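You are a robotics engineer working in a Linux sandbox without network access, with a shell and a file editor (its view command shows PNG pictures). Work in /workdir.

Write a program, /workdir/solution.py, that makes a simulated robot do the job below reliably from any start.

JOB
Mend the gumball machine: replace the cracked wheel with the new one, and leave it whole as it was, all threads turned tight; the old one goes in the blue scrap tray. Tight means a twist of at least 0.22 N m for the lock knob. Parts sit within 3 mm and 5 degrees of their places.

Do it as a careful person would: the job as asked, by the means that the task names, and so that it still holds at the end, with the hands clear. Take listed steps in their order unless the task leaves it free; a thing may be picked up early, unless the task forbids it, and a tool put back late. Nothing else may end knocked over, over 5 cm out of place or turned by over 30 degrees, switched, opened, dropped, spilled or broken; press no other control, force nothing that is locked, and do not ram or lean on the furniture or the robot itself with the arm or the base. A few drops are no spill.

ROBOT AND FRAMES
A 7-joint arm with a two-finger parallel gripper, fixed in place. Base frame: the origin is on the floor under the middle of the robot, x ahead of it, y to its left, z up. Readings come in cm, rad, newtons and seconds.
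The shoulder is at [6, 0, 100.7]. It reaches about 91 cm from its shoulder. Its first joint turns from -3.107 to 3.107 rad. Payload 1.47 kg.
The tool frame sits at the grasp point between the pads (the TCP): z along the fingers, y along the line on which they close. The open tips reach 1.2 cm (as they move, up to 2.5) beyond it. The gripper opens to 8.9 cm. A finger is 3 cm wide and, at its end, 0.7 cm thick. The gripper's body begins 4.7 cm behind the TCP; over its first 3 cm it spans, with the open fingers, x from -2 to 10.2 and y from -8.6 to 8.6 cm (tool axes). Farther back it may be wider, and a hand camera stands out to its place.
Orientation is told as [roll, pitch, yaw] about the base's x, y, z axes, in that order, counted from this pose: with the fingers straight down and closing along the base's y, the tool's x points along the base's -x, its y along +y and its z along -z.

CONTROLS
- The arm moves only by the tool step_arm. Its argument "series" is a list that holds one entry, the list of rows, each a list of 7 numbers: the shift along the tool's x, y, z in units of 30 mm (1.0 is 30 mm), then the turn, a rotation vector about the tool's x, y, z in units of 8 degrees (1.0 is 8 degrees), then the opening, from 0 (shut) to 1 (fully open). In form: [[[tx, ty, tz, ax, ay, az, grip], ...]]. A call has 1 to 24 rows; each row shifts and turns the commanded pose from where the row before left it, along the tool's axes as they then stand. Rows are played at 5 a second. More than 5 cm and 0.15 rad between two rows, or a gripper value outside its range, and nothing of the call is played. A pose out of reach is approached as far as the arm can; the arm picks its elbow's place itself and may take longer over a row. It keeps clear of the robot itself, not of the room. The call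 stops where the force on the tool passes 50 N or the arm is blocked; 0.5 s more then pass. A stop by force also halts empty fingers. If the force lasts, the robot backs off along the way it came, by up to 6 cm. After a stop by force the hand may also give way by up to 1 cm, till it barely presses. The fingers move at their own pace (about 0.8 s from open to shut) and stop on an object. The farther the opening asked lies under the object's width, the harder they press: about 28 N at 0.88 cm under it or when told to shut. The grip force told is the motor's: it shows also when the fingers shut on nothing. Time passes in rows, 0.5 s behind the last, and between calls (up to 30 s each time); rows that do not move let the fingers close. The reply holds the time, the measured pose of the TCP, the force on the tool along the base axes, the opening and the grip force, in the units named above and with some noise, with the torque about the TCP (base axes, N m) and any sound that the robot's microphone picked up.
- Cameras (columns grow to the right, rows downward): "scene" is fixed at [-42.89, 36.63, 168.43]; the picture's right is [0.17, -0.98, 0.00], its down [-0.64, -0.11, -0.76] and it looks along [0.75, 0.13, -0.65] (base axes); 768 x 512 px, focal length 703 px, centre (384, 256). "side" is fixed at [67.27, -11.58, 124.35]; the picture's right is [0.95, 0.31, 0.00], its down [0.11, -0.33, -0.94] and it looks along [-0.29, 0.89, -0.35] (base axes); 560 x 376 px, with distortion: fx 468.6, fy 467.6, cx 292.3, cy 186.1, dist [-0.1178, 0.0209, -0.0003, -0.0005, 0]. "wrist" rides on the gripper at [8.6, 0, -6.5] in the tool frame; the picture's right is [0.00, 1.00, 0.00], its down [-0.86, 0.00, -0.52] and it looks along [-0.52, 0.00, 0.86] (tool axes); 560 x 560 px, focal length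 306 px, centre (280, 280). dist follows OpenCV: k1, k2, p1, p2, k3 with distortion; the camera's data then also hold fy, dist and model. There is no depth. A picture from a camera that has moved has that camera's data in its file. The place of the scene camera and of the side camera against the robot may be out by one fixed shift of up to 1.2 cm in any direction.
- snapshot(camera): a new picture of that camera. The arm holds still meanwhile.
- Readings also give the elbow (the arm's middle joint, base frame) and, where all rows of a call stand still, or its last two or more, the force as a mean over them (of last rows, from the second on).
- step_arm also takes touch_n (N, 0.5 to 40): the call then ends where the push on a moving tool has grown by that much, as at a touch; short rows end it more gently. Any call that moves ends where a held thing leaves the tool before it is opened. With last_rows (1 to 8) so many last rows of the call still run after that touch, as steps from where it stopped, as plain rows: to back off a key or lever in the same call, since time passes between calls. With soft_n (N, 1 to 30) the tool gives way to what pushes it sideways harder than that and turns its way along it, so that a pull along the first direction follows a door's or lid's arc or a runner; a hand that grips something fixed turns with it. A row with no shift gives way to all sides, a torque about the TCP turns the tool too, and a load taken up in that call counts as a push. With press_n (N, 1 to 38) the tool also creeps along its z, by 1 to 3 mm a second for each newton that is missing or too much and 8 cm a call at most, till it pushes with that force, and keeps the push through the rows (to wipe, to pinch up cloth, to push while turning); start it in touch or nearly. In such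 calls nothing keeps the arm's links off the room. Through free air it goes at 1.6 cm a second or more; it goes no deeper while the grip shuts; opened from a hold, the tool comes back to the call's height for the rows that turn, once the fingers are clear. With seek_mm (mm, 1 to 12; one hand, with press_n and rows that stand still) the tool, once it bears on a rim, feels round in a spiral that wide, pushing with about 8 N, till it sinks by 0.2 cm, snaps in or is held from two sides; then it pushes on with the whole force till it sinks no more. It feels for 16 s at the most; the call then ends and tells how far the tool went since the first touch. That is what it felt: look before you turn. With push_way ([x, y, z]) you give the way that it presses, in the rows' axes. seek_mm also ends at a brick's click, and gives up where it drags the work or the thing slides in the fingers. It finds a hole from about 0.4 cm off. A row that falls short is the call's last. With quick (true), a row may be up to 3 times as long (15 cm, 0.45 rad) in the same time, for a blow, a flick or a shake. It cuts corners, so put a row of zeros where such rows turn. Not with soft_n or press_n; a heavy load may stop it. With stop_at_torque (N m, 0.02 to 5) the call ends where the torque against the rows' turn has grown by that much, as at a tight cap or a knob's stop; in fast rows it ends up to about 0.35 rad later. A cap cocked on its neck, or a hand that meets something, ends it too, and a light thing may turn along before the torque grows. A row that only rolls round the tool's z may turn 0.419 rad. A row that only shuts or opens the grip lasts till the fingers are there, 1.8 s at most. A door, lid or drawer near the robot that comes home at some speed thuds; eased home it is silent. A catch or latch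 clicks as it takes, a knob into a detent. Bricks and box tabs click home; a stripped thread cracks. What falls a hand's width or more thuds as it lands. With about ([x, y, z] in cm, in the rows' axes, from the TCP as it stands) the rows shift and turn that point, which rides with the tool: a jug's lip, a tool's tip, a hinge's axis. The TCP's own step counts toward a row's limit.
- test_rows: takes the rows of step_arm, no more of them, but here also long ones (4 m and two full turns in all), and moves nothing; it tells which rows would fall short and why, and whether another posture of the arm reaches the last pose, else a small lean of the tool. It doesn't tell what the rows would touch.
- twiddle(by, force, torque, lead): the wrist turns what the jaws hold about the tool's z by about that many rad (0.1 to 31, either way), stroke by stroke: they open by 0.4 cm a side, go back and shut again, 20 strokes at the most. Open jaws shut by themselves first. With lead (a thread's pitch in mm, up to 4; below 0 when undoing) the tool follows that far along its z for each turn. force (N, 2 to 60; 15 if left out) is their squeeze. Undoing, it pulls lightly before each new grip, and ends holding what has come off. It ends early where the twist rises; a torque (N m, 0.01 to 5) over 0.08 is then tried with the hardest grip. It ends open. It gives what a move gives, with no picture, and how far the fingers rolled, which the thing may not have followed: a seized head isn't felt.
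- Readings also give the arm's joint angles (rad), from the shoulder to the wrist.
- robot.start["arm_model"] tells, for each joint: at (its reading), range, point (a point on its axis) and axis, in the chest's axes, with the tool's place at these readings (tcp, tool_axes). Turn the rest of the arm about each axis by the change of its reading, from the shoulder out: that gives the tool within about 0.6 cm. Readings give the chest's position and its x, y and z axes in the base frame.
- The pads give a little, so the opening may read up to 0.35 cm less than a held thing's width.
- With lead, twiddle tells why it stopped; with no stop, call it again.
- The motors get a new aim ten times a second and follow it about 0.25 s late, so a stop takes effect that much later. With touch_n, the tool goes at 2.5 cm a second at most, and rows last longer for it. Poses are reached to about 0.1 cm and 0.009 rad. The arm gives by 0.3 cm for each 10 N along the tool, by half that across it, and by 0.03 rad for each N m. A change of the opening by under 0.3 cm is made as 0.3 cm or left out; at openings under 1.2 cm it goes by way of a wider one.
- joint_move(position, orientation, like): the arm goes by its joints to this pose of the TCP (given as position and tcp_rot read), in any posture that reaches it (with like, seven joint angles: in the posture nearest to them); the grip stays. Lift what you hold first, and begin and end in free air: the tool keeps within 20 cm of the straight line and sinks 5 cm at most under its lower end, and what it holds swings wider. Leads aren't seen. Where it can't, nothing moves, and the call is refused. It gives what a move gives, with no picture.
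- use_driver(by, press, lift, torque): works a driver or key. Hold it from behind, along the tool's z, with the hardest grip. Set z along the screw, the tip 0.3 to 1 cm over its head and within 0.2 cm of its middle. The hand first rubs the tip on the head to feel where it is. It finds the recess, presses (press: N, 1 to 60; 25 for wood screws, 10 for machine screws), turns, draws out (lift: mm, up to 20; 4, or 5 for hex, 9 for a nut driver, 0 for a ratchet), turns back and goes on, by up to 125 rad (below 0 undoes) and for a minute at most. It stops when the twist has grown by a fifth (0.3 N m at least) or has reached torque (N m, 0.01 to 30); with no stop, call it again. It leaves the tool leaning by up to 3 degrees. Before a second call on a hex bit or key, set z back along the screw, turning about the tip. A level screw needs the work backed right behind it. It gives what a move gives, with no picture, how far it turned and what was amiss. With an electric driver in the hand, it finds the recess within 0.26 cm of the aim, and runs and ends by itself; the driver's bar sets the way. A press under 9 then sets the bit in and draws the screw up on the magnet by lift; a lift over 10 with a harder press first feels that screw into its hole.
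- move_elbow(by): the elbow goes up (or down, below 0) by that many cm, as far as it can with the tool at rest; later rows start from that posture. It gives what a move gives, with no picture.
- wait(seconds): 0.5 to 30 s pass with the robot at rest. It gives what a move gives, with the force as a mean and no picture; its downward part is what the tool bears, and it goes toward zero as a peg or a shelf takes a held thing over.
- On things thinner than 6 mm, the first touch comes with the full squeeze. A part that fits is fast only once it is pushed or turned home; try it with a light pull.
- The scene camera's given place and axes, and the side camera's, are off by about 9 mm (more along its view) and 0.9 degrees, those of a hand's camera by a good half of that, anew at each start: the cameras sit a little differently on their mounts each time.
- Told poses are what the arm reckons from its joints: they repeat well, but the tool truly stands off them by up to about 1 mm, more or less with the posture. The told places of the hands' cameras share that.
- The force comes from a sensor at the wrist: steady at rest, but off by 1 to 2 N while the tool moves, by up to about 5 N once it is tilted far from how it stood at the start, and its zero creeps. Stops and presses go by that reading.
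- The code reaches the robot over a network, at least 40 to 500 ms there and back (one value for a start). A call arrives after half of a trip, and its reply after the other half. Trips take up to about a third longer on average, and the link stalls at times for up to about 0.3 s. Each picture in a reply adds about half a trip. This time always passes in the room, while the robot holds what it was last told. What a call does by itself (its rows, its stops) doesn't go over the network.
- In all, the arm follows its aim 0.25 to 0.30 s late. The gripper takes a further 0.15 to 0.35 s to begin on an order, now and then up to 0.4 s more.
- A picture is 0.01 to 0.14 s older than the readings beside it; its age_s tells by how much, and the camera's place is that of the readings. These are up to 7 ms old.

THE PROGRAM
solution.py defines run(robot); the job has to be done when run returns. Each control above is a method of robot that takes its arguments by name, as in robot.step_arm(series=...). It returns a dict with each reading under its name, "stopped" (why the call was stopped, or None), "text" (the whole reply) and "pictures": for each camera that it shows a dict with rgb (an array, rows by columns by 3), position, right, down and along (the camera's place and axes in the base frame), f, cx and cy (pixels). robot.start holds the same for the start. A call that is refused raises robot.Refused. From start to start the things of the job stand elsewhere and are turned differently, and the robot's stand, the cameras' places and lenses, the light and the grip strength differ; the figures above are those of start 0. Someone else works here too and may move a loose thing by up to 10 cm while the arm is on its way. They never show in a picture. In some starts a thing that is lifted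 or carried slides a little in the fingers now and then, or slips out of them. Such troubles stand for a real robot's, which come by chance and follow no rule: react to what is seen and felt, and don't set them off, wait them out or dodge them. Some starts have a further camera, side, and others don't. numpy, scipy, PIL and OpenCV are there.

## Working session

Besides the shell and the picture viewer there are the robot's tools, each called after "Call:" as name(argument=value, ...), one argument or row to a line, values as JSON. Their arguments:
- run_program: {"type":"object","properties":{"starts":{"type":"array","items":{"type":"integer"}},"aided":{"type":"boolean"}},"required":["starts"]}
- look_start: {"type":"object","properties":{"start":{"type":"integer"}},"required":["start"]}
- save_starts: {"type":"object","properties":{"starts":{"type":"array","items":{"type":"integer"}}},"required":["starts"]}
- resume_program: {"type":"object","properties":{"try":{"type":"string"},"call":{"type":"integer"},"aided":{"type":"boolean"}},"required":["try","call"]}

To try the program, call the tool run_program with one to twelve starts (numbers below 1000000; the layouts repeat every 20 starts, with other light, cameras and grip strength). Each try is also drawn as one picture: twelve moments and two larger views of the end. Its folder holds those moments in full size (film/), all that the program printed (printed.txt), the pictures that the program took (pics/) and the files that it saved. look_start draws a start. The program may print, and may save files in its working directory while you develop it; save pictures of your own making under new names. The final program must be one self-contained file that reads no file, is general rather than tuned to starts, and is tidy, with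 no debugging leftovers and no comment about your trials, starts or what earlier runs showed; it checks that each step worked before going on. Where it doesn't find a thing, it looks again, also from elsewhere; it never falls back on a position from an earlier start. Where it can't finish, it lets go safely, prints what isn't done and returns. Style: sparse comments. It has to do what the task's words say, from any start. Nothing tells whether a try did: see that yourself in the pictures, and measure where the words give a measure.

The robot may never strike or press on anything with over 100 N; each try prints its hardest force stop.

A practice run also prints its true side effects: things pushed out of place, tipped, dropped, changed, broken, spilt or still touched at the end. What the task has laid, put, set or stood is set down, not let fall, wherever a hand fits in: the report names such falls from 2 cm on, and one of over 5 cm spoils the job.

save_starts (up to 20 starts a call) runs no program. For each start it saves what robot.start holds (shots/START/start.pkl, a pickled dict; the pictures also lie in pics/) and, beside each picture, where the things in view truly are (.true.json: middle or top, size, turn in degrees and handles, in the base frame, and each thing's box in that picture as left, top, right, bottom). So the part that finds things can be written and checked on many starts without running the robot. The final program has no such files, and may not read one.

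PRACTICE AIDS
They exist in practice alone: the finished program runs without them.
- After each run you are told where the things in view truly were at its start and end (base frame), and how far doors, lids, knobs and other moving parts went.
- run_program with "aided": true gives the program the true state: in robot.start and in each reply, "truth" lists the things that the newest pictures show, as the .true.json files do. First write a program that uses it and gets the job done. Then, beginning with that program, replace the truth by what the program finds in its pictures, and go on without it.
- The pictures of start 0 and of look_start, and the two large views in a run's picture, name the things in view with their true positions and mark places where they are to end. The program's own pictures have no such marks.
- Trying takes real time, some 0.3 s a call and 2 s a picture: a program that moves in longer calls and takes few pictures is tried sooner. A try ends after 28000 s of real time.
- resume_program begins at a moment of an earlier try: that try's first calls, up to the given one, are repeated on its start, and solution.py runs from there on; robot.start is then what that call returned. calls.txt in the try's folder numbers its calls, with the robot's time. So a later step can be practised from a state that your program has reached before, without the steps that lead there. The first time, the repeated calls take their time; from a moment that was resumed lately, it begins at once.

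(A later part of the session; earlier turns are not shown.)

View /tmp/m0.png

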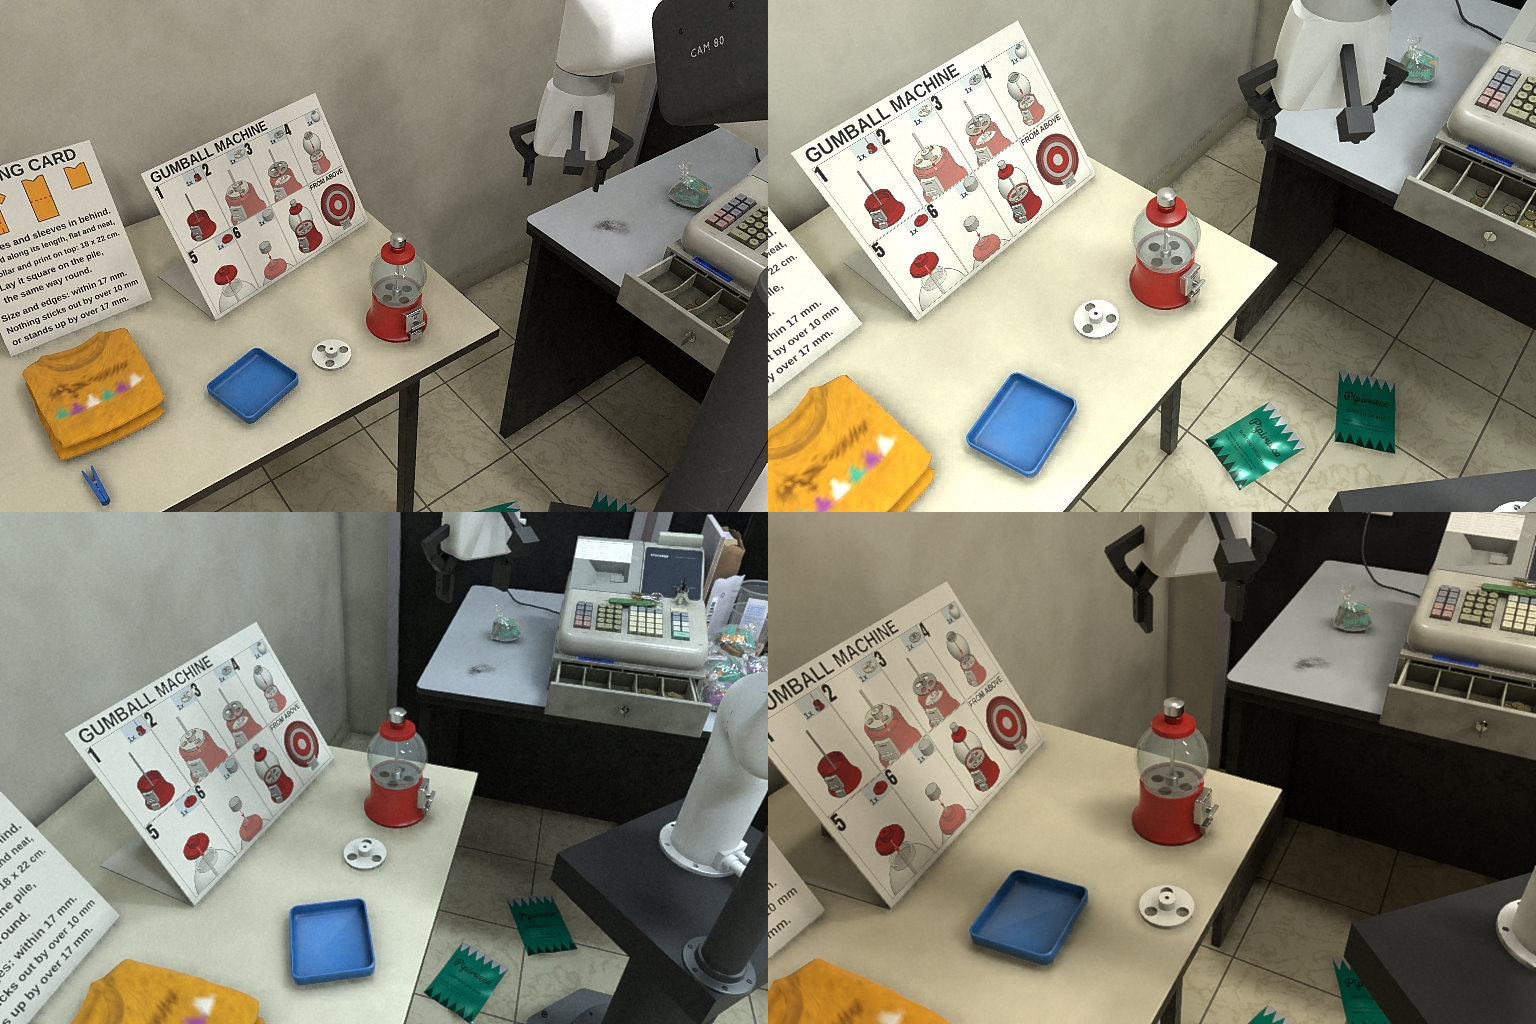

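View /tmp/m1.png

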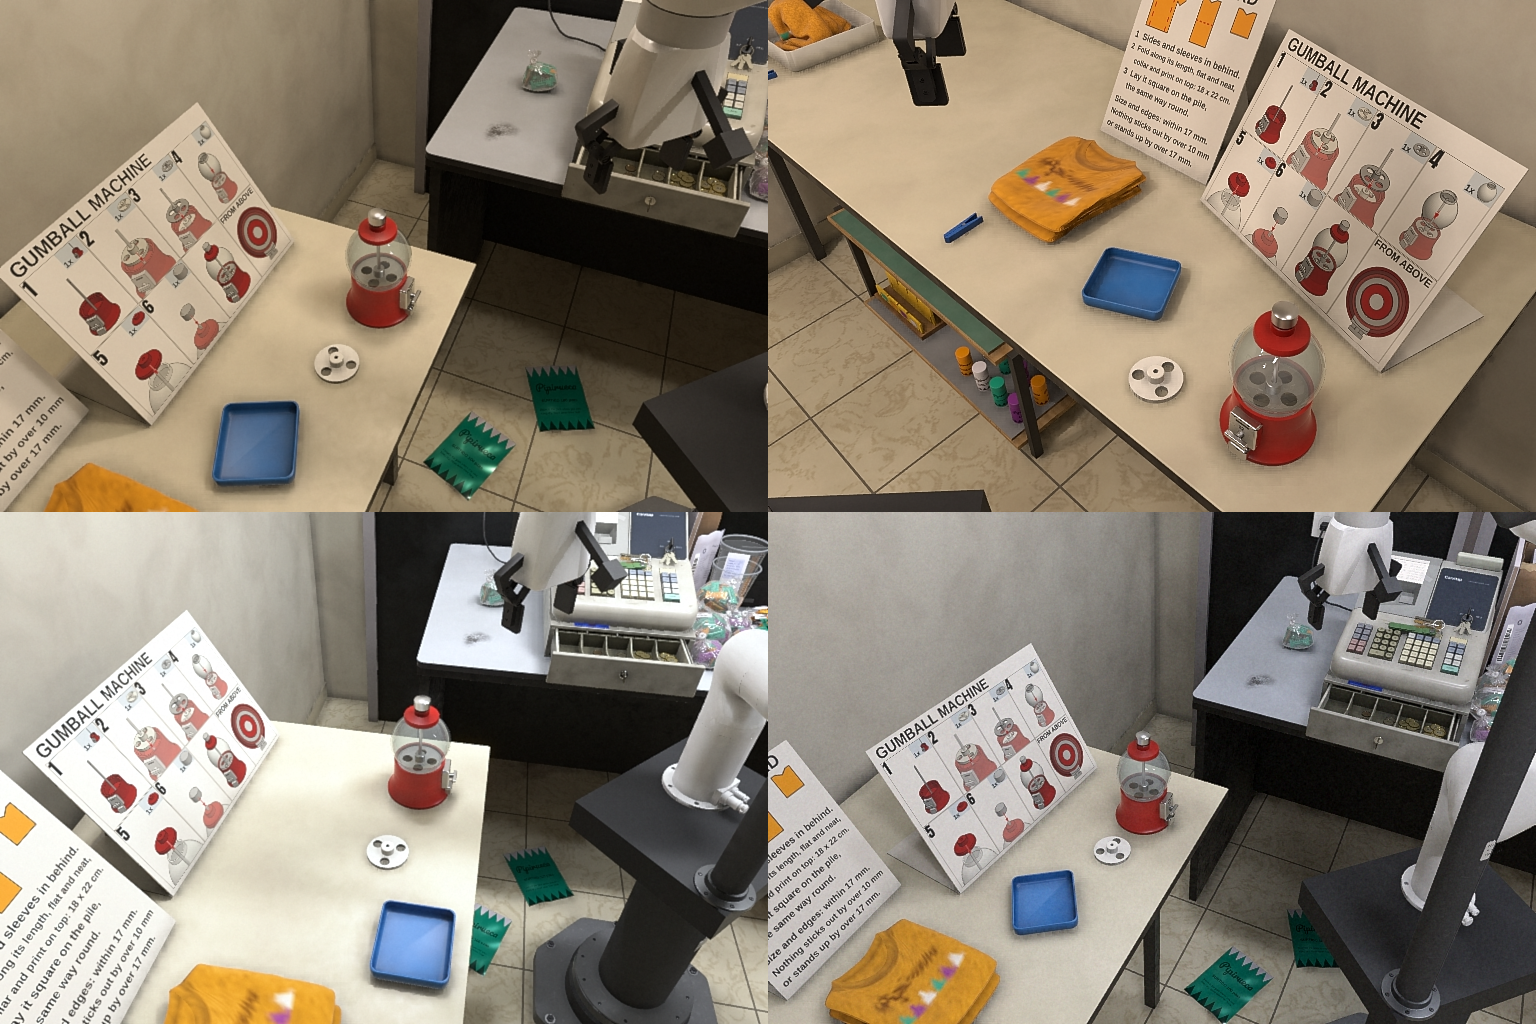

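View /tmp/m2.png

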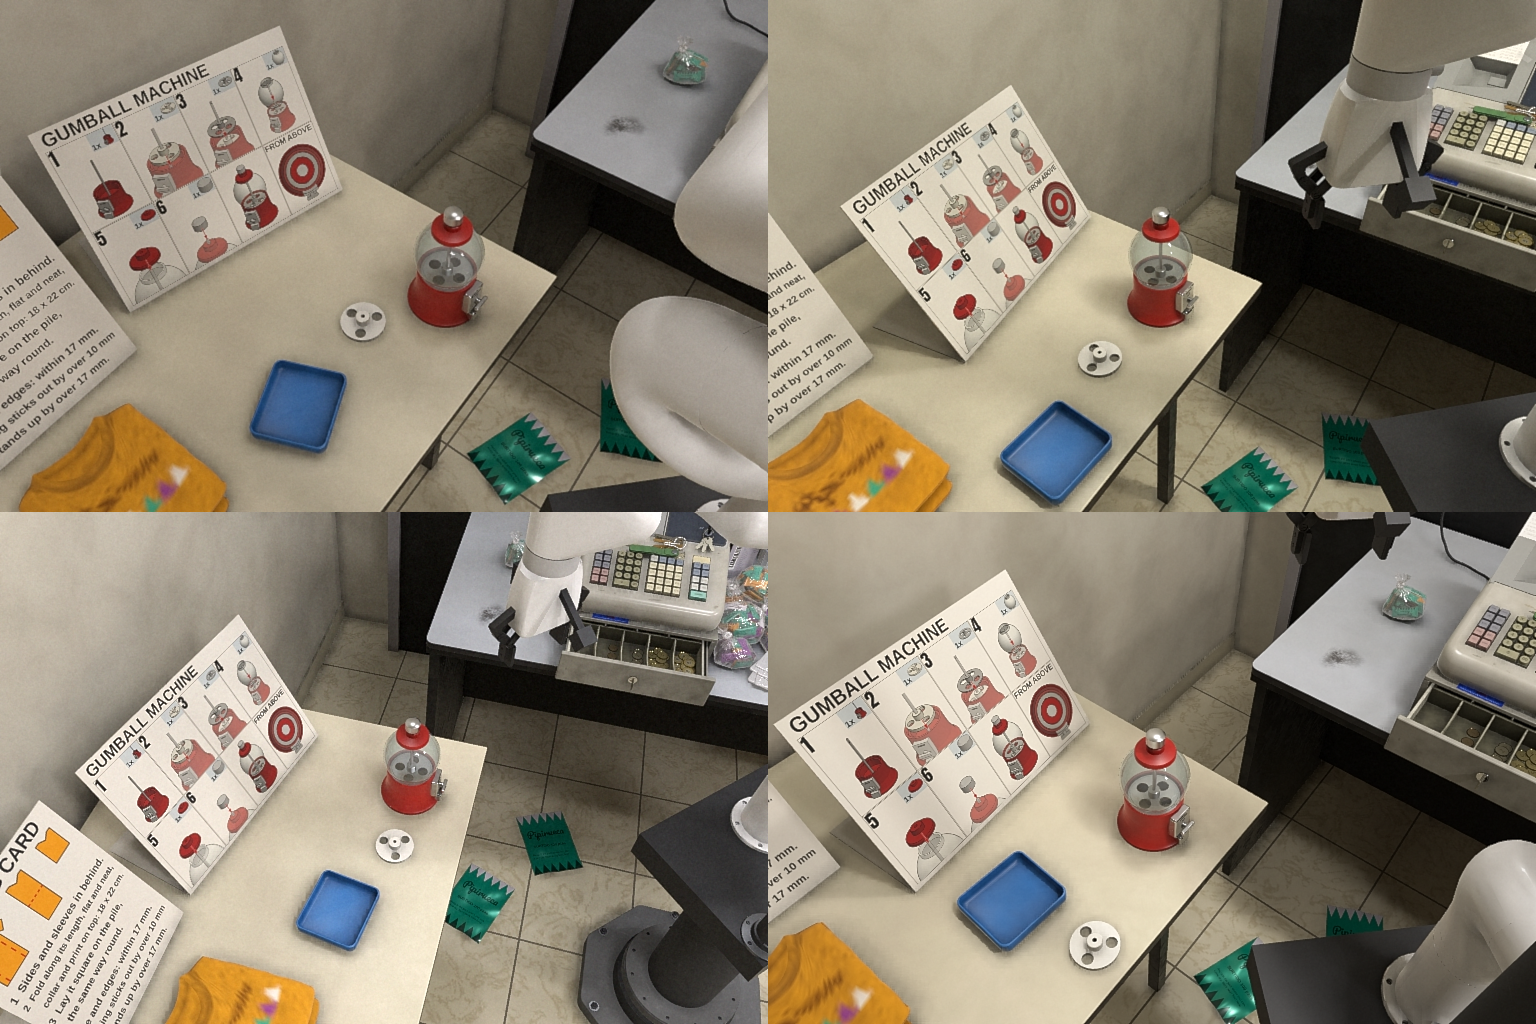

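View /tmp/m3.png

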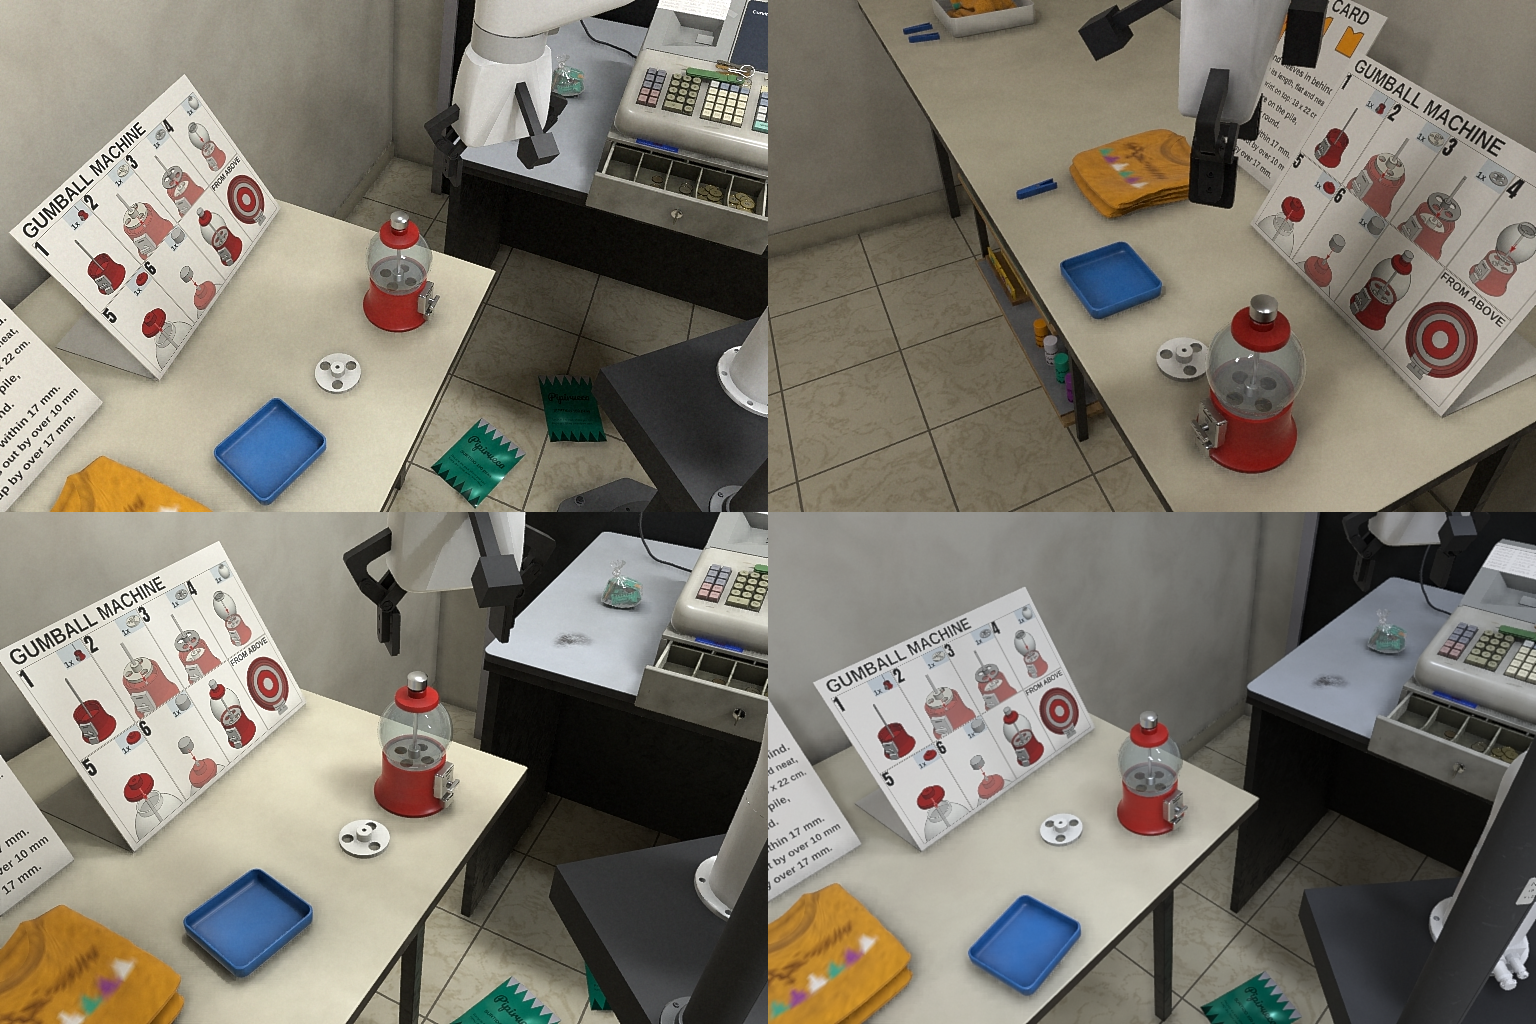

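View /tmp/m4.png

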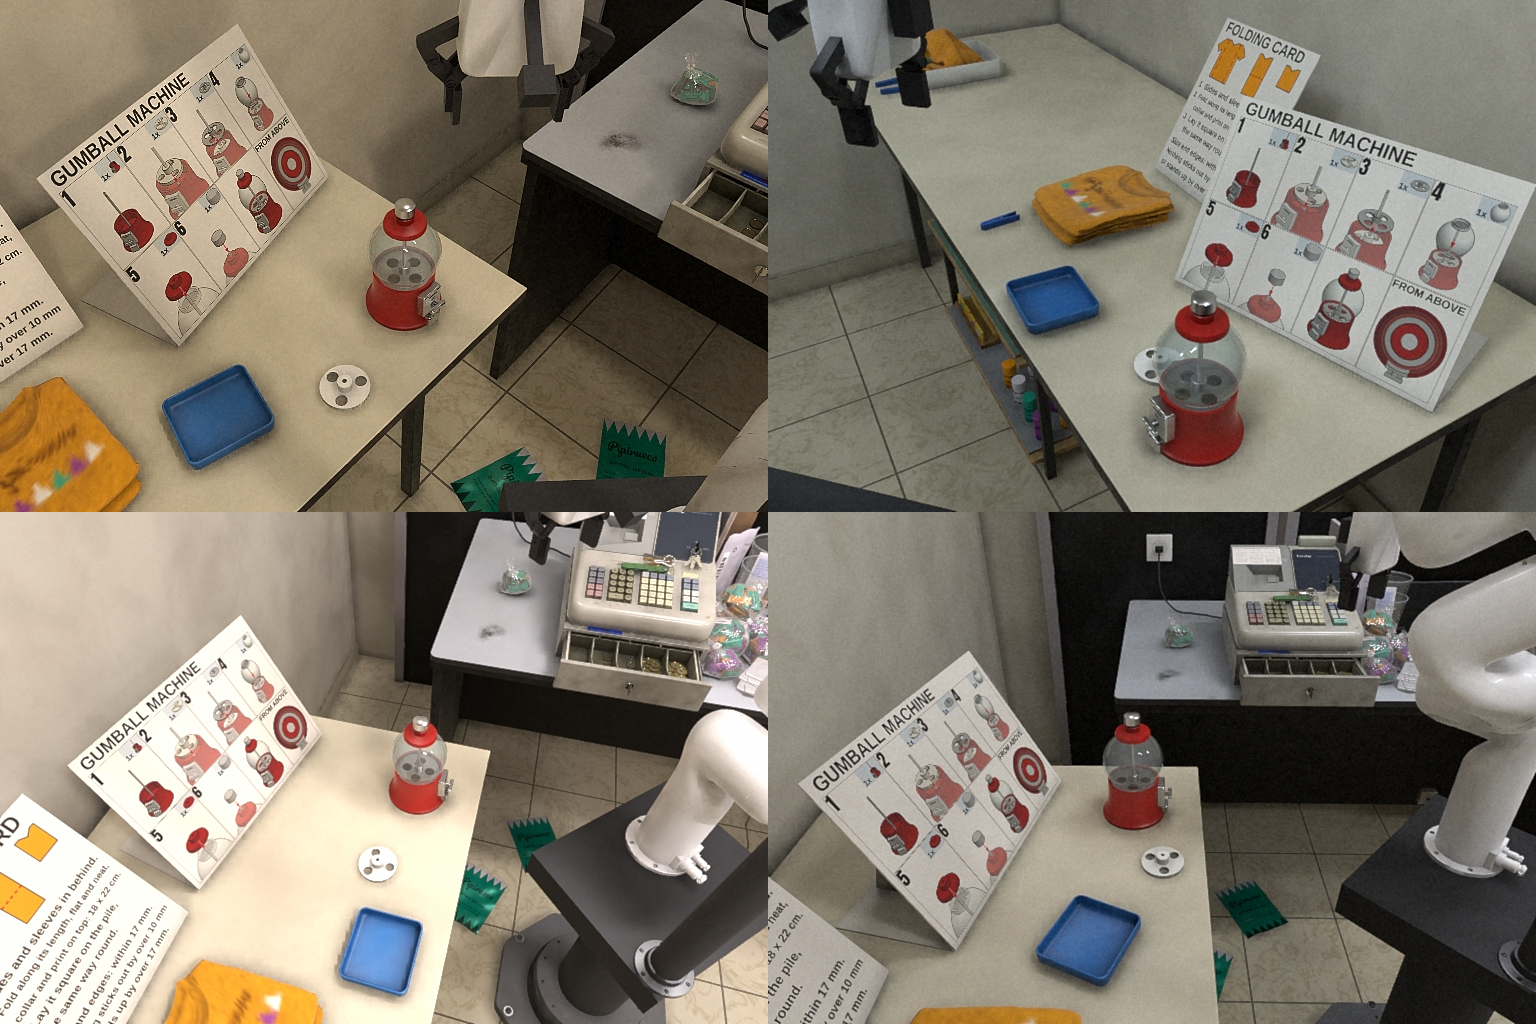

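```bash
cd /workdir; python3 -c "
from PIL import Image
a=Image.open('shots/5/pics/000_scene.png').crop((420,20,768,380)).resize((1044,1080),Image.LANCZOS)
b=Image.open('shots/5/pics/000_scene.png').crop((350,290,580,480)).resize((920,760),Image.LANCZOS)
im=Image.new('RGB',(1964,1080)); im.paste(a,(0,0)); im.paste(b,(1044,0)); im.save('/tmp/a.png')
im=Image.new('RGB',(5*400,4*400))
for i in range(20):
    im.paste(Image.open(f'shots/{i}/pics/000_wrist.png').resize((400,400)),((i%5)*400,(i//5)*400))
im.save('/tmp/b.png')
"
```

```text
(no output)
```

View /tmp/a.png

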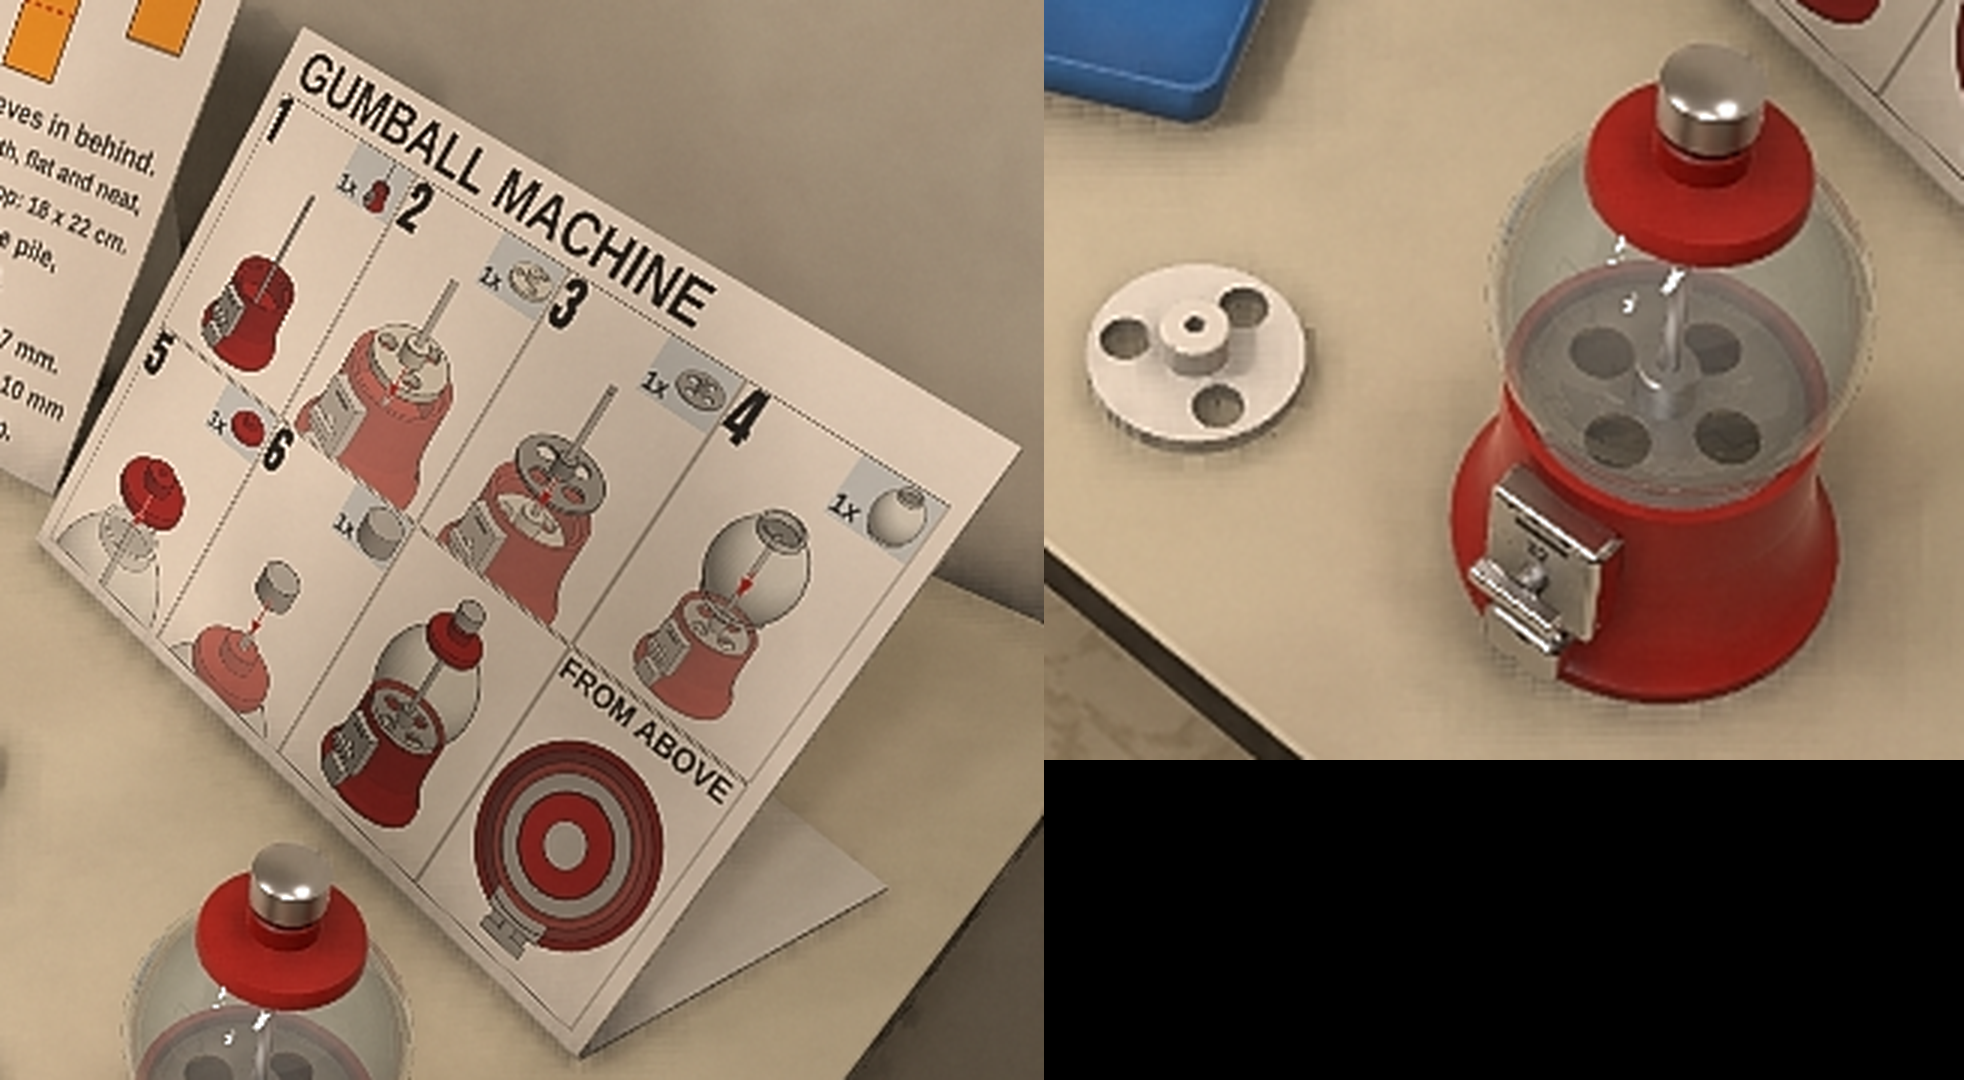

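```bash
cd /workdir; mkdir -p dev; cat > dev/util.py <<'E'
import pickle,json,glob,numpy as np,cv2
def load(i):
    s=pickle.load(open(f'/workdir/shots/{i}/start.pkl','rb'))
    T={}
    for f in glob.glob(f'/workdir/shots/{i}/pics/*.true.json'):
        for t in json.load(open(f))['things']: T[t['name']]=t
    return s,T
def cen(t): return np.array(t.get('centre',t.get('top')),float)
E
python3 -c "
import sys; sys.path.insert(0,'dev')
from util import *
u=np.array([1,1])/2**.5; v=np.array([-1,1])/2**.5
for i in range(20):
    s,T=load(i)
    m=cen(T['lock knob'])[:2]
    w=cen(T['new wheel'])[:2]-m; t=cen(T['blue scrap tray'])[:2]-m
    p=s['pictures']['scene']
    print(i,'M',np.round([m@u,m@v],1),'wheel',np.round([w@u,w@v],1),'tray',np.round([t@u,t@v],1),'cam',p['position'],p['f'],[k for k in p if k in('dist',)], s['pictures']['wrist']['f'])
# top view
ims=[]
for i in (0,5,6,13):
    s,T=load(i); m=cen(T['lock knob'])[:2]; p=s['pictures']['scene']
    U,V=np.meshgrid(np.arange(50,-25,-1/7),np.arange(65,-25,-1/7),indexing='ij')
    P=np.dstack([m[0]+U*u[0]+V*v[0],m[1]+U*u[1]+V*v[1],0*U+74])-p['position']
    z=P@p['along']; x=P@p['right']/z*p['f']+p['cx']; y=P@p['down']/z*p['f']+p['cy']
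    im=cv2.remap(p['rgb'],x.astype('f'),y.astype('f'),1)
    for a in range(-20,60,10):
        cv2.line(im,(0,(50-a)*7),(700,(50-a)*7),(0,255,0) if a else (255,0,0),1); cv2.line(im,((65-a)*7,0),((65-a)*7,700),(0,255,0) if a else (255,0,0),1)
    ims.append(im)
cv2.imwrite('/tmp/a.png',np.vstack([np.hstack(ims[:2]),np.hstack(ims[2:])])[...,::-1])
"
```

```text
0 M [70.5  0.5] wheel [-0.8 14.8] tray [ 0.4 29.6] cam [-42.89  36.63 168.43] 703.4 [] 306.4
1 M [65.5 -9.5] wheel [ 3.5 12.7] tray [-0.4 32.2] cam [-11.28  49.96 158.49] 649.0 [] 306.4
2 M [55.5  0.5] wheel [ 1.3 13.3] tray [ 0.2 31.2] cam [-29.59  76.93 141.67] 565.2 [] 306.4
3 M [55.5 -4.5] wheel [-7.  16.2] tray [ 7.1 25.7] cam [-32.63  64.97 142.21] 703.4 [] 306.4
4 M [70.5  0.5] wheel [ 1.1 14.5] tray [ 5.2 31.2] cam [-16.66  75.83 155.24] 635.8 [] 306.4
5 M [ 55.5 -14.5] wheel [-4.5 14.4] tray [ 5.4 28.2] cam [ 34.06 -21.19 146.69] 703.4 [] 306.4
6 M [55.4  5.5] wheel [ 2.7 16.7] tray [-4.4 33.2] cam [-28.42  89.92 150.28] 578.6 [] 306.4
7 M [60.5  0.5] wheel [ 1.  11.9] tray [ 5.4 28.6] cam [-56.67  76.14 173.51] 703.4 [] 306.4
8 M [ 55.5 -14.5] wheel [ 7.2 11.6] tray [ 5.4 28.6] cam [-15.37  48.57 167.39] 703.4 [] 306.4
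9 M [65.5  0.5] wheel [ 0.8 16.1] tray [-4.7 32.7] cam [-29.54  61.73 150.01] 617.9 [] 306.4
10 M [70.5  5.4] wheel [-0.4 13.3] tray [ 5.4 28.6] cam [-23.15  97.37 186.51] 703.4 [] 306.4
11 M [50.5 -4.5] wheel [-6.8 21.8] tray [ 6.9 24.1] cam [-20.22  41.81 157.1 ] 637.0 [] 306.4
12 M [60.5  5.5] wheel [ 2.4 16.5] tray [ 4.6 32. ] cam [-26.59  72.76 156.63] 647.7 [] 306.4
13 M [60.5  5.5] wheel [-0.9 12.7] tray [-2.8 30.2] cam [ 44.62  -5.13 142.14] 703.4 [] 306.4
14 M [50.5  0.6] wheel [ 0.7 12.4] tray [ 4.5 32.2] cam [-42.06  59.56 142.55] 703.4 [] 306.4
15 M [55.4  5.5] wheel [ 8.6 12.9] tray [-4.2 31.5] cam [-40.88  48.54 147.07] 611.8 [] 306.4
16 M [55.5 -9.5] wheel [-4.5 17.1] tray [ 4.3 31.7] cam [-20.84  36.02 158.09] 703.4 [] 306.4
17 M [55.5  0.5] wheel [ 1.8 11.4] tray [-5.  31.3] cam [ 47.65 -18.08 139.48] 703.4 [] 306.4
18 M [50.5 -4.5] wheel [ 2.8 18.3] tray [-2.5 33.5] cam [-15.44  67.65 159.97] 525.1 [] 306.4
19 M [ 60.5 -14.5] wheel [-5.4 14.1] tray [ 4.9 30.6] cam [-10.27  88.66 139.7 ] 569.0 [] 306.4
```

View /tmp/a.png

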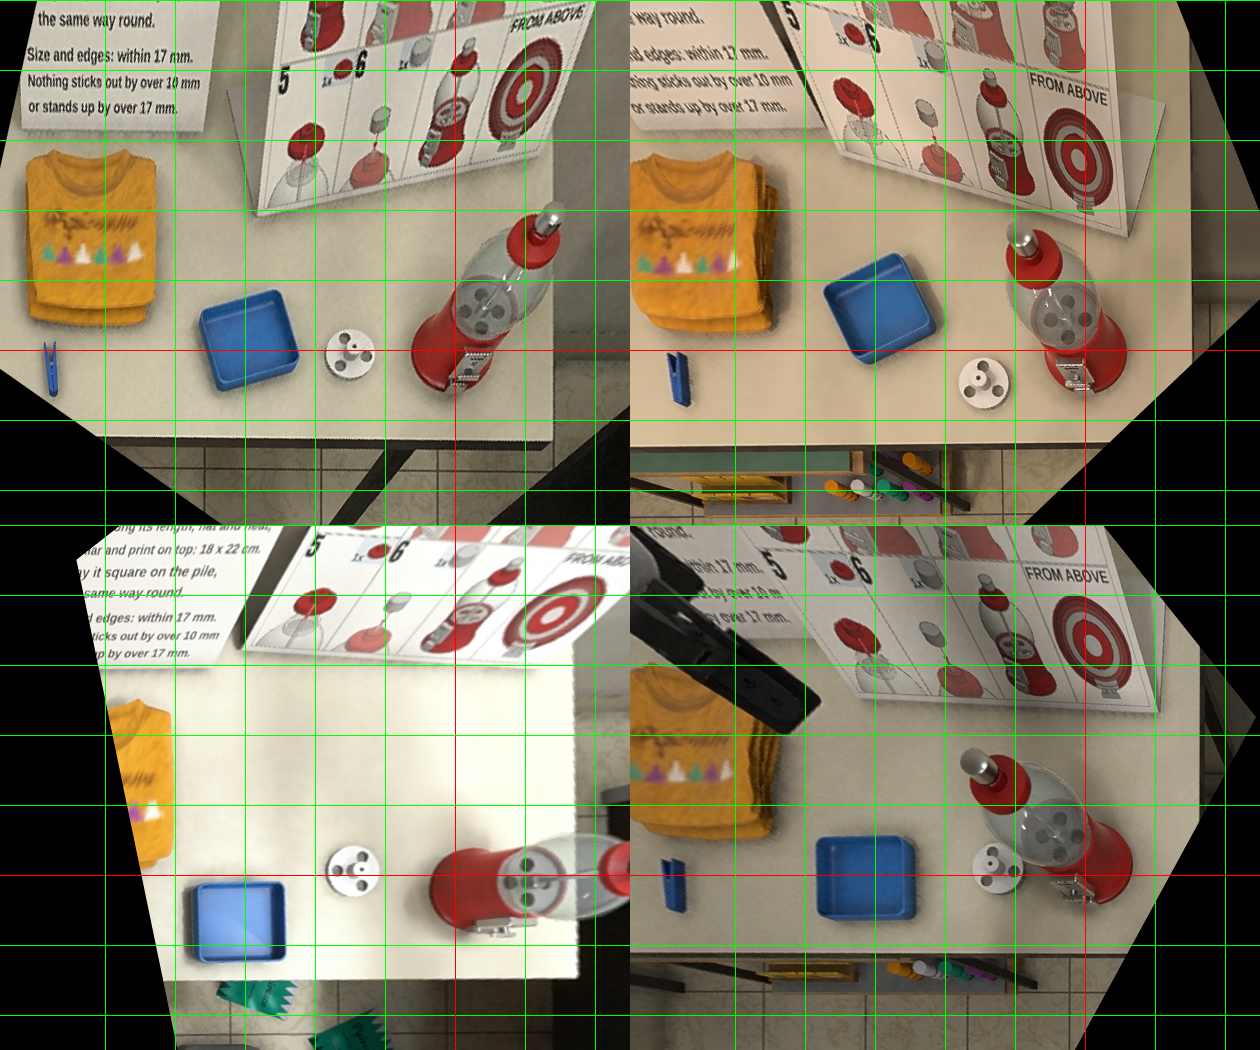

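```bash
cd /workdir; cat > dev/x0.py <<'E'
import numpy as np, cv2, pickle
from scipy.spatial.transform import Rotation as Rot
R0=np.diag([-1.,1,-1])
def rot_of(r): return Rot.from_euler('xyz',r['tcp_rot']).as_matrix()@R0
def ori(yaw,tilt=0): return Rot.from_euler('z',yaw,degrees=True).as_matrix()@Rot.from_euler('y',-tilt,degrees=True).as_matrix()@R0
class Arm:
    def __init__(s,robot):
        s.r=robot; s.last=robot.start; s.grip=min(1,robot.start['width']/8.9); s.n=0
    @property
    def p(s): return np.array(s.last['position'])
    @property
    def R(s): return rot_of(s.last)
    def log(s,tag):
        l=s.last
        print(tag,'t',l['time'],l['position'],l['tcp_rot'],'F',l['contact_force'],'M',l['moment'],'w',l['width'],l['gripper_force'],'stop',l['stopped'],list(l.get('pictures',{})))
    def go(s,p,R=None,grip=None,step=4.,turn=.14,tag='go',**kw):
        p0,Ra=s.p,s.R
        if R is None: R=Ra
        if grip is not None: s.grip=grip
        rv=Rot.from_matrix(Ra.T@R).as_rotvec()
        n=int(max(1,np.ceil(np.linalg.norm(p-p0)/step),np.ceil(np.linalg.norm(rv)/turn)))
        rows=[]
        for i in range(n):
            Ri=Ra@Rot.from_rotvec(rv*i/n).as_matrix()
            rows.append([*(Ri.T@(p-p0)/n/3),*(np.degrees(rv)/n/8),s.grip])
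        for i in range(0,n,24):
            s.last=s.r.step_arm(series=[[[float(x) for x in r] for r in rows[i:i+24]]],**kw)
            if s.last['stopped']: break
        s.log(tag+' err %s'%np.round(s.p-p,2))
        return s.last
    def jaw(s,w,n=1):
        s.grip=w
        s.last=s.r.step_arm(series=[[[0,0,0,0,0,0,w]]*n]); s.log('jaw %.2f'%w)
    def snap(s,cam='wrist'):
        r=s.r.snapshot(camera=cam); s.last=r
        pickle.dump(r,open('s%03d.pkl'%s.n,'wb')); s.n+=1
        return r['pictures'][cam]
def truth(r):
    return {t['name']:t for t in r['truth']}
E
cat > dev/e1.py <<'E'
def run(robot):
    a=Arm(robot); print(type(robot.start['truth']))
    T=truth(robot.start); m=np.array(T['lock knob']['centre']); 
    def at(z,d=(0,0)): return np.array([m[0]+d[0],m[1]+d[1],z])
    print(a.go(at(112),ori(45))['text'])
    a.snap()
    a.go(at(102),ori(45)); a.snap()
    a.go(at(97),ori(45)); print(a.snap().keys()); print(a.last['text'])
    a.go(at(104),ori(45))
    # low views
    a.go(at(104,(-8,-8)),ori(45,45)); a.snap()
    a.go(at(92,(-8,-8)),ori(45,55)); a.snap()
    a.go(at(86,(-8,-8)),ori(45,55)); a.snap()
    a.go(at(104,(-8,-8)),ori(45,45))
    for w in (.7,.5,.3,.15,0):
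        a.jaw(w); a.snap()
    a.jaw(1)
    w=np.array(T['new wheel']['centre'])
    a.go(np.array([w[0],w[1],104]),ori(45,0))
    a.go(np.array([w[0],w[1],84]),ori(45,0)); a.snap()
    a.go(np.array([w[0],w[1],80]),ori(45,0)); a.snap()
    a.go(np.array([w[0]-2,w[1]-2,80]),ori(45,30)); a.snap(); a.snap('side'); a.snap('scene')
    a.go(np.array([w[0],w[1],104]),ori(45,0))
E
cat dev/x0.py dev/e1.py > solution.py
```

```text
(no output)
```

Call:
run_program(
  starts=[6],
  aided=true,
)

```text
start 6: the program crashed; ended at 3 s after 2 calls; force stops 0; side effects: none; picture: runs/002_start6/film.png
truly, at the start (base frame, cm): new wheel middle [25.4, 56.8, 75.0], turned -77.0 degrees; baffle plate middle [35.3, 43.1, 81.5], turned -45.0 degrees; clear globe middle [35.3, 43.1, 85.9], turned -45.0 degrees; globe lid middle [35.3, 43.1, 91.3], turned -45.0 degrees; lock knob middle [35.3, 43.1, 93.4], turned -45.0 degrees; cracked wheel middle [35.3, 43.1, 79.6], turned -45.0 degrees; blue scrap tray top [8.7, 63.5, 74.4], turned -44.0 degrees; machine body middle [35.0, 42.8, 83.7], turned -45.0 degrees
truly, at the end (base frame, cm): new wheel middle [25.4, 56.8, 75.0], turned -77.0 degrees; baffle plate middle [35.3, 43.1, 81.5], turned -45.0 degrees; clear globe middle [35.3, 43.1, 85.9], turned -45.0 degrees; globe lid middle [35.3, 43.1, 91.3], turned -45.0 degrees; lock knob middle [35.3, 43.1, 93.4], turned -45.0 degrees; cracked wheel middle [35.3, 43.1, 79.6], turned -45.0 degrees; blue scrap tray top [8.7, 63.5, 74.4], turned -44.0 degrees; machine body middle [35.0, 42.8, 83.7], turned -45.0 degrees
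<class 'list'>
go err [0.06 0.03 0.01] t 1.9 [35.36, 43.13, 112.01] [0.002, 0.005, 0.791] F [-0.5, -0.1, 0.2] M [0.02, -0.08, -0.01] w 8.88 0.1 stop None []
time: 1.9
position: [35.36, 43.13, 112.01]
tcp_rot: [0.002, 0.005, 0.791]
contact_force: [-0.5, -0.1, 0.2]
moment: [0.02, -0.08, -0.01]
width: 8.88
gripper_force: 0.1
joint angles: [1.044, 0.187, -0.084, 1.372, 0.019, 1.59, -2.971]
elbow: [11.69, 8.91, 128.49]
joints allow a turn about the tool's z of: [6.109, 0.0]
chest position: [-0.01, 0.0, 100.71]
chest axes: [[1.0, 0.0, 0.0], [0.0, 1.0, 0.0], [0.0, 0.0, 1.0]]
Traceback (most recent call last):
  File "solution.py", line 46, in run
    a.go(at(102),ori(45)); a.snap()
    ~~~~^^^^^^^^^^^^^^^^^
  File "solution.py", line 17, in go
    p0,Ra=s.p,s.R
          ^^^
  File "solution.py", line 10, in p
    def p(s): return np.array(s.last['position'])
                              ~~~~~~^^^^^^^^^^^^
KeyError: 'position'
```

```bash
cd /workdir; sed -i 's/r=s.r.snapshot(camera=cam); s.last=r/r=s.r.snapshot(camera=cam); r["pose"]=(s.p,s.R); r["w"]=s.last["width"]/' dev/x0.py; sed -i 's/ori(45/ori(20/g; s/(-8,-8)/(-10.6,-3.9)/g; s/w\[0\]-2,w\[1\]-2/w[0]-2.6,w[1]-1/; s/print(a.snap().keys()); print(a.last\[.text.\])/print(robot.snapshot(camera="wrist").keys()); a.snap()/' dev/e1.py; cat dev/x0.py dev/e1.py > solution.py
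```

```text
(no output)
```

Call:
run_program(
  starts=[6],
  aided=true,
)

```text
start 6: the program ran to its end; ended at 41 s after 36 calls; force stops 0; side effects: none; picture: runs/003_start6/film.png
truly, at the start (base frame, cm): new wheel middle [25.4, 56.8, 75.0], turned -77.0 degrees; baffle plate middle [35.3, 43.1, 81.5], turned -45.0 degrees; clear globe middle [35.3, 43.1, 85.9], turned -45.0 degrees; globe lid middle [35.3, 43.1, 91.3], turned -45.0 degrees; lock knob middle [35.3, 43.1, 93.4], turned -45.0 degrees; cracked wheel middle [35.3, 43.1, 79.6], turned -45.0 degrees; blue scrap tray top [8.7, 63.5, 74.4], turned -44.0 degrees; machine body middle [35.0, 42.8, 83.7], turned -45.0 degrees
truly, at the end (base frame, cm): new wheel middle [25.4, 56.8, 75.0], turned -77.0 degrees; baffle plate middle [35.3, 43.1, 81.5], turned -45.0 degrees; clear globe middle [35.3, 43.1, 85.9], turned -45.0 degrees; globe lid middle [35.3, 43.1, 91.3], turned -45.0 degrees; lock knob middle [35.3, 43.1, 93.4], turned -45.0 degrees; cracked wheel middle [35.3, 43.1, 79.6], turned -45.0 degrees; blue scrap tray top [8.7, 63.5, 74.4], turned -44.0 degrees; machine body middle [35.0, 42.8, 83.7], turned -45.0 degrees; blue scrap tray middle [8.7, 63.5, 75.1], turned -44.0 degrees; gumball machine leaflet middle [57.6, 79.9, 87.3], turned -49.0 degrees
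6 -0.02] t 5.1 [35.44, 43.04, 101.98] [0.002, 0.0, 0.349] F [-0.4, -0.1, 0.6] M [0.01, -0.05, -0.01] w 8.88 0.0 stop None []
go err [-0.05 -0.06 -0.07] t 7.1 [35.25, 43.04, 96.93] [0.0, 0.002, 0.349] F [0.0, -0.2, 0.3] M [0.04, 0.01, 0.0] w 8.88 0.0 stop None []
dict_keys(['stopped', 'text', 'taken', 'truth', 'pictures'])
go err [ 0.    0.   -0.06] t 9.2 [35.3, 43.1, 103.94] [-0.007, -0.002, 0.347] F [-0.2, 0.1, -0.7] M [-0.02, -0.03, -0.01] w 8.88 0.0 stop None []
go err [-0.01  0.03  0.08] t 11.3 [24.69, 39.23, 104.08] [0.007, -0.787, 0.349] F [-0.3, -1.1, 0.0] M [0.02, 0.04, 0.1] w 8.88 0.1 stop None []
go err [ 0.   -0.03  0.  ] t 13.3 [24.7, 39.17, 92.0] [-0.002, -0.962, 0.345] F [-0.1, -1.6, 0.0] M [0.01, 0.07, 0.18] w 8.88 0.0 stop None []
go err [-0.05  0.01 -0.01] t 15.3 [24.65, 39.21, 85.99] [-0.005, -0.958, 0.358] F [-0.1, -1.6, 0.0] M [0.02, 0.06, 0.18] w 8.88 0.1 stop None []
go err [ 0.   -0.04  0.02] t 17.6 [24.7, 39.16, 104.02] [0.0, -0.785, 0.351] F [0.0, -0.8, -0.2] M [0.0, 0.03, 0.07] w 8.88 0.0 stop None []
jaw 0.70 t 19.0 [24.69, 39.2, 103.99] [0.003, -0.783, 0.348] F [-0.2, -1.2, 0.0] M [0.03, 0.04, 0.12] w 6.21 0.1 stop None []
jaw 0.50 t 20.9 [24.69, 39.2, 103.99] [0.003, -0.783, 0.348] F [0.0, -1.1, 0.0] M [0.02, 0.06, 0.11] w 4.49 0.0 stop None []
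jaw 0.30 t 22.8 [24.69, 39.2, 103.99] [0.003, -0.783, 0.348] F [-0.1, -1.1, 0.2] M [0.01, 0.07, 0.11] w 2.69 0.0 stop None []
jaw 0.15 t 24.7 [24.69, 39.2, 103.99] [0.003, -0.783, 0.348] F [0.0, -1.2, 0.1] M [0.02, 0.08, 0.12] w 1.29 0.0 stop None []
jaw 0.00 t 26.6 [24.69, 39.2, 103.99] [0.003, -0.783, 0.348] F [-0.1, -1.0, 0.0] M [0.01, 0.05, 0.1] w 0.0 21.5 stop None []
jaw 1.00 t 29.2 [24.69, 39.2, 103.99] [0.003, -0.783, 0.348] F [-0.1, -1.4, 0.0] M [0.05, 0.05, 0.14] w 8.88 0.1 stop None []
go err [0.09 0.   0.16] t 31.2 [25.49, 56.8, 104.16] [0.0, 0.0, 0.351] F [-0.1, -0.5, 0.3] M [0.06, -0.01, 0.0] w 8.88 0.0 stop None []
go err [ 0.06 -0.05 -0.2 ] t 33.4 [25.46, 56.75, 83.8] [-0.002, 0.0, 0.349] F [-0.4, -0.2, -0.1] M [0.02, -0.05, 0.0] w 8.88 0.0 stop None []
go err [-0.03  0.06  0.04] t 35.0 [25.37, 56.86, 80.04] [-0.002, 0.0, 0.349] F [0.1, -0.2, 0.0] M [0.02, 0.02, 0.0] w 8.88 0.0 stop None []
go err [0.05 0.   0.02] t 37.0 [22.85, 55.8, 80.02] [0.007, -0.524, 0.344] F [0.0, -1.1, -0.3] M [0.1, 0.05, 0.09] w 8.88 0.0 stop None []
go err [-0.14  0.05 -0.09] t 40.6 [25.26, 56.85, 103.91] [-0.002, -0.002, 0.347] F [-0.6, 0.1, -0.5] M [-0.03, -0.06, 0.0] w 8.88 0.1 stop None []
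```

```bash
cd /workdir; ls runs/003_start6 runs/003_start6/pics | head -70 | tr '\n' ' '; cat > dev/mont.py <<'E'
import sys,cv2,numpy as np
# mont.py cols size files...
c=int(sys.argv[1]); sz=int(sys.argv[2]); ims=[]
for f in sys.argv[3:]:
    im=cv2.imread(f); k=sz/max(im.shape[:2]); im=cv2.resize(im,None,fx=k,fy=k,interpolation=cv2.INTER_CUBIC if k>1 else cv2.INTER_AREA)
    o=np.zeros((sz,sz,3),np.uint8); o[:im.shape[0],:im.shape[1]]=im[:sz,:sz]; cv2.putText(o,f.split('/')[-1],(3,14),0,.5,(0,255,255),1); ims.append(o)
while len(ims)%c: ims.append(ims[0]*0)
cv2.imwrite('/tmp/a.png',np.vstack([np.hstack(ims[i:i+c]) for i in range(0,len(ims),c)]))
E
python3 dev/mont.py 3 560 $(ls runs/003_start6/pics/*wrist.png | sed -n '1,3p;5,7p')
```

```text
runs/003_start6: calls.txt film film.png pics printed.txt s000.pkl s001.pkl s002.pkl s003.pkl s004.pkl s005.pkl s006.pkl s007.pkl s008.pkl s009.pkl s010.pkl s011.pkl s012.pkl s013.pkl s014.pkl s015.pkl solution.py  runs/003_start6/pics: 000_scene.json 000_scene.png 000_side.json 000_side.png 000_wrist.json 000_wrist.png 002_wrist.json 002_wrist.png 005_wrist.json 005_wrist.png 007_wrist.json 007_wrist.png 008_wrist.json 008_wrist.png 012_wrist.json 012_wrist.png 014_wrist.json 014_wrist.png 016_wrist.json 016_wrist.png 020_wrist.json 020_wrist.png 022_wrist.json 022_wrist.png 025_wrist.json 025_wrist.png 027_wrist.json 027_wrist.png 029_wrist.json 029_wrist.png 034_wrist.json 034_wrist.png 037_wrist.json 037_wrist.png 039_wrist.json 039_wrist.png 040_side.json 040_side.png 041_scene.json 041_scene.png 
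```

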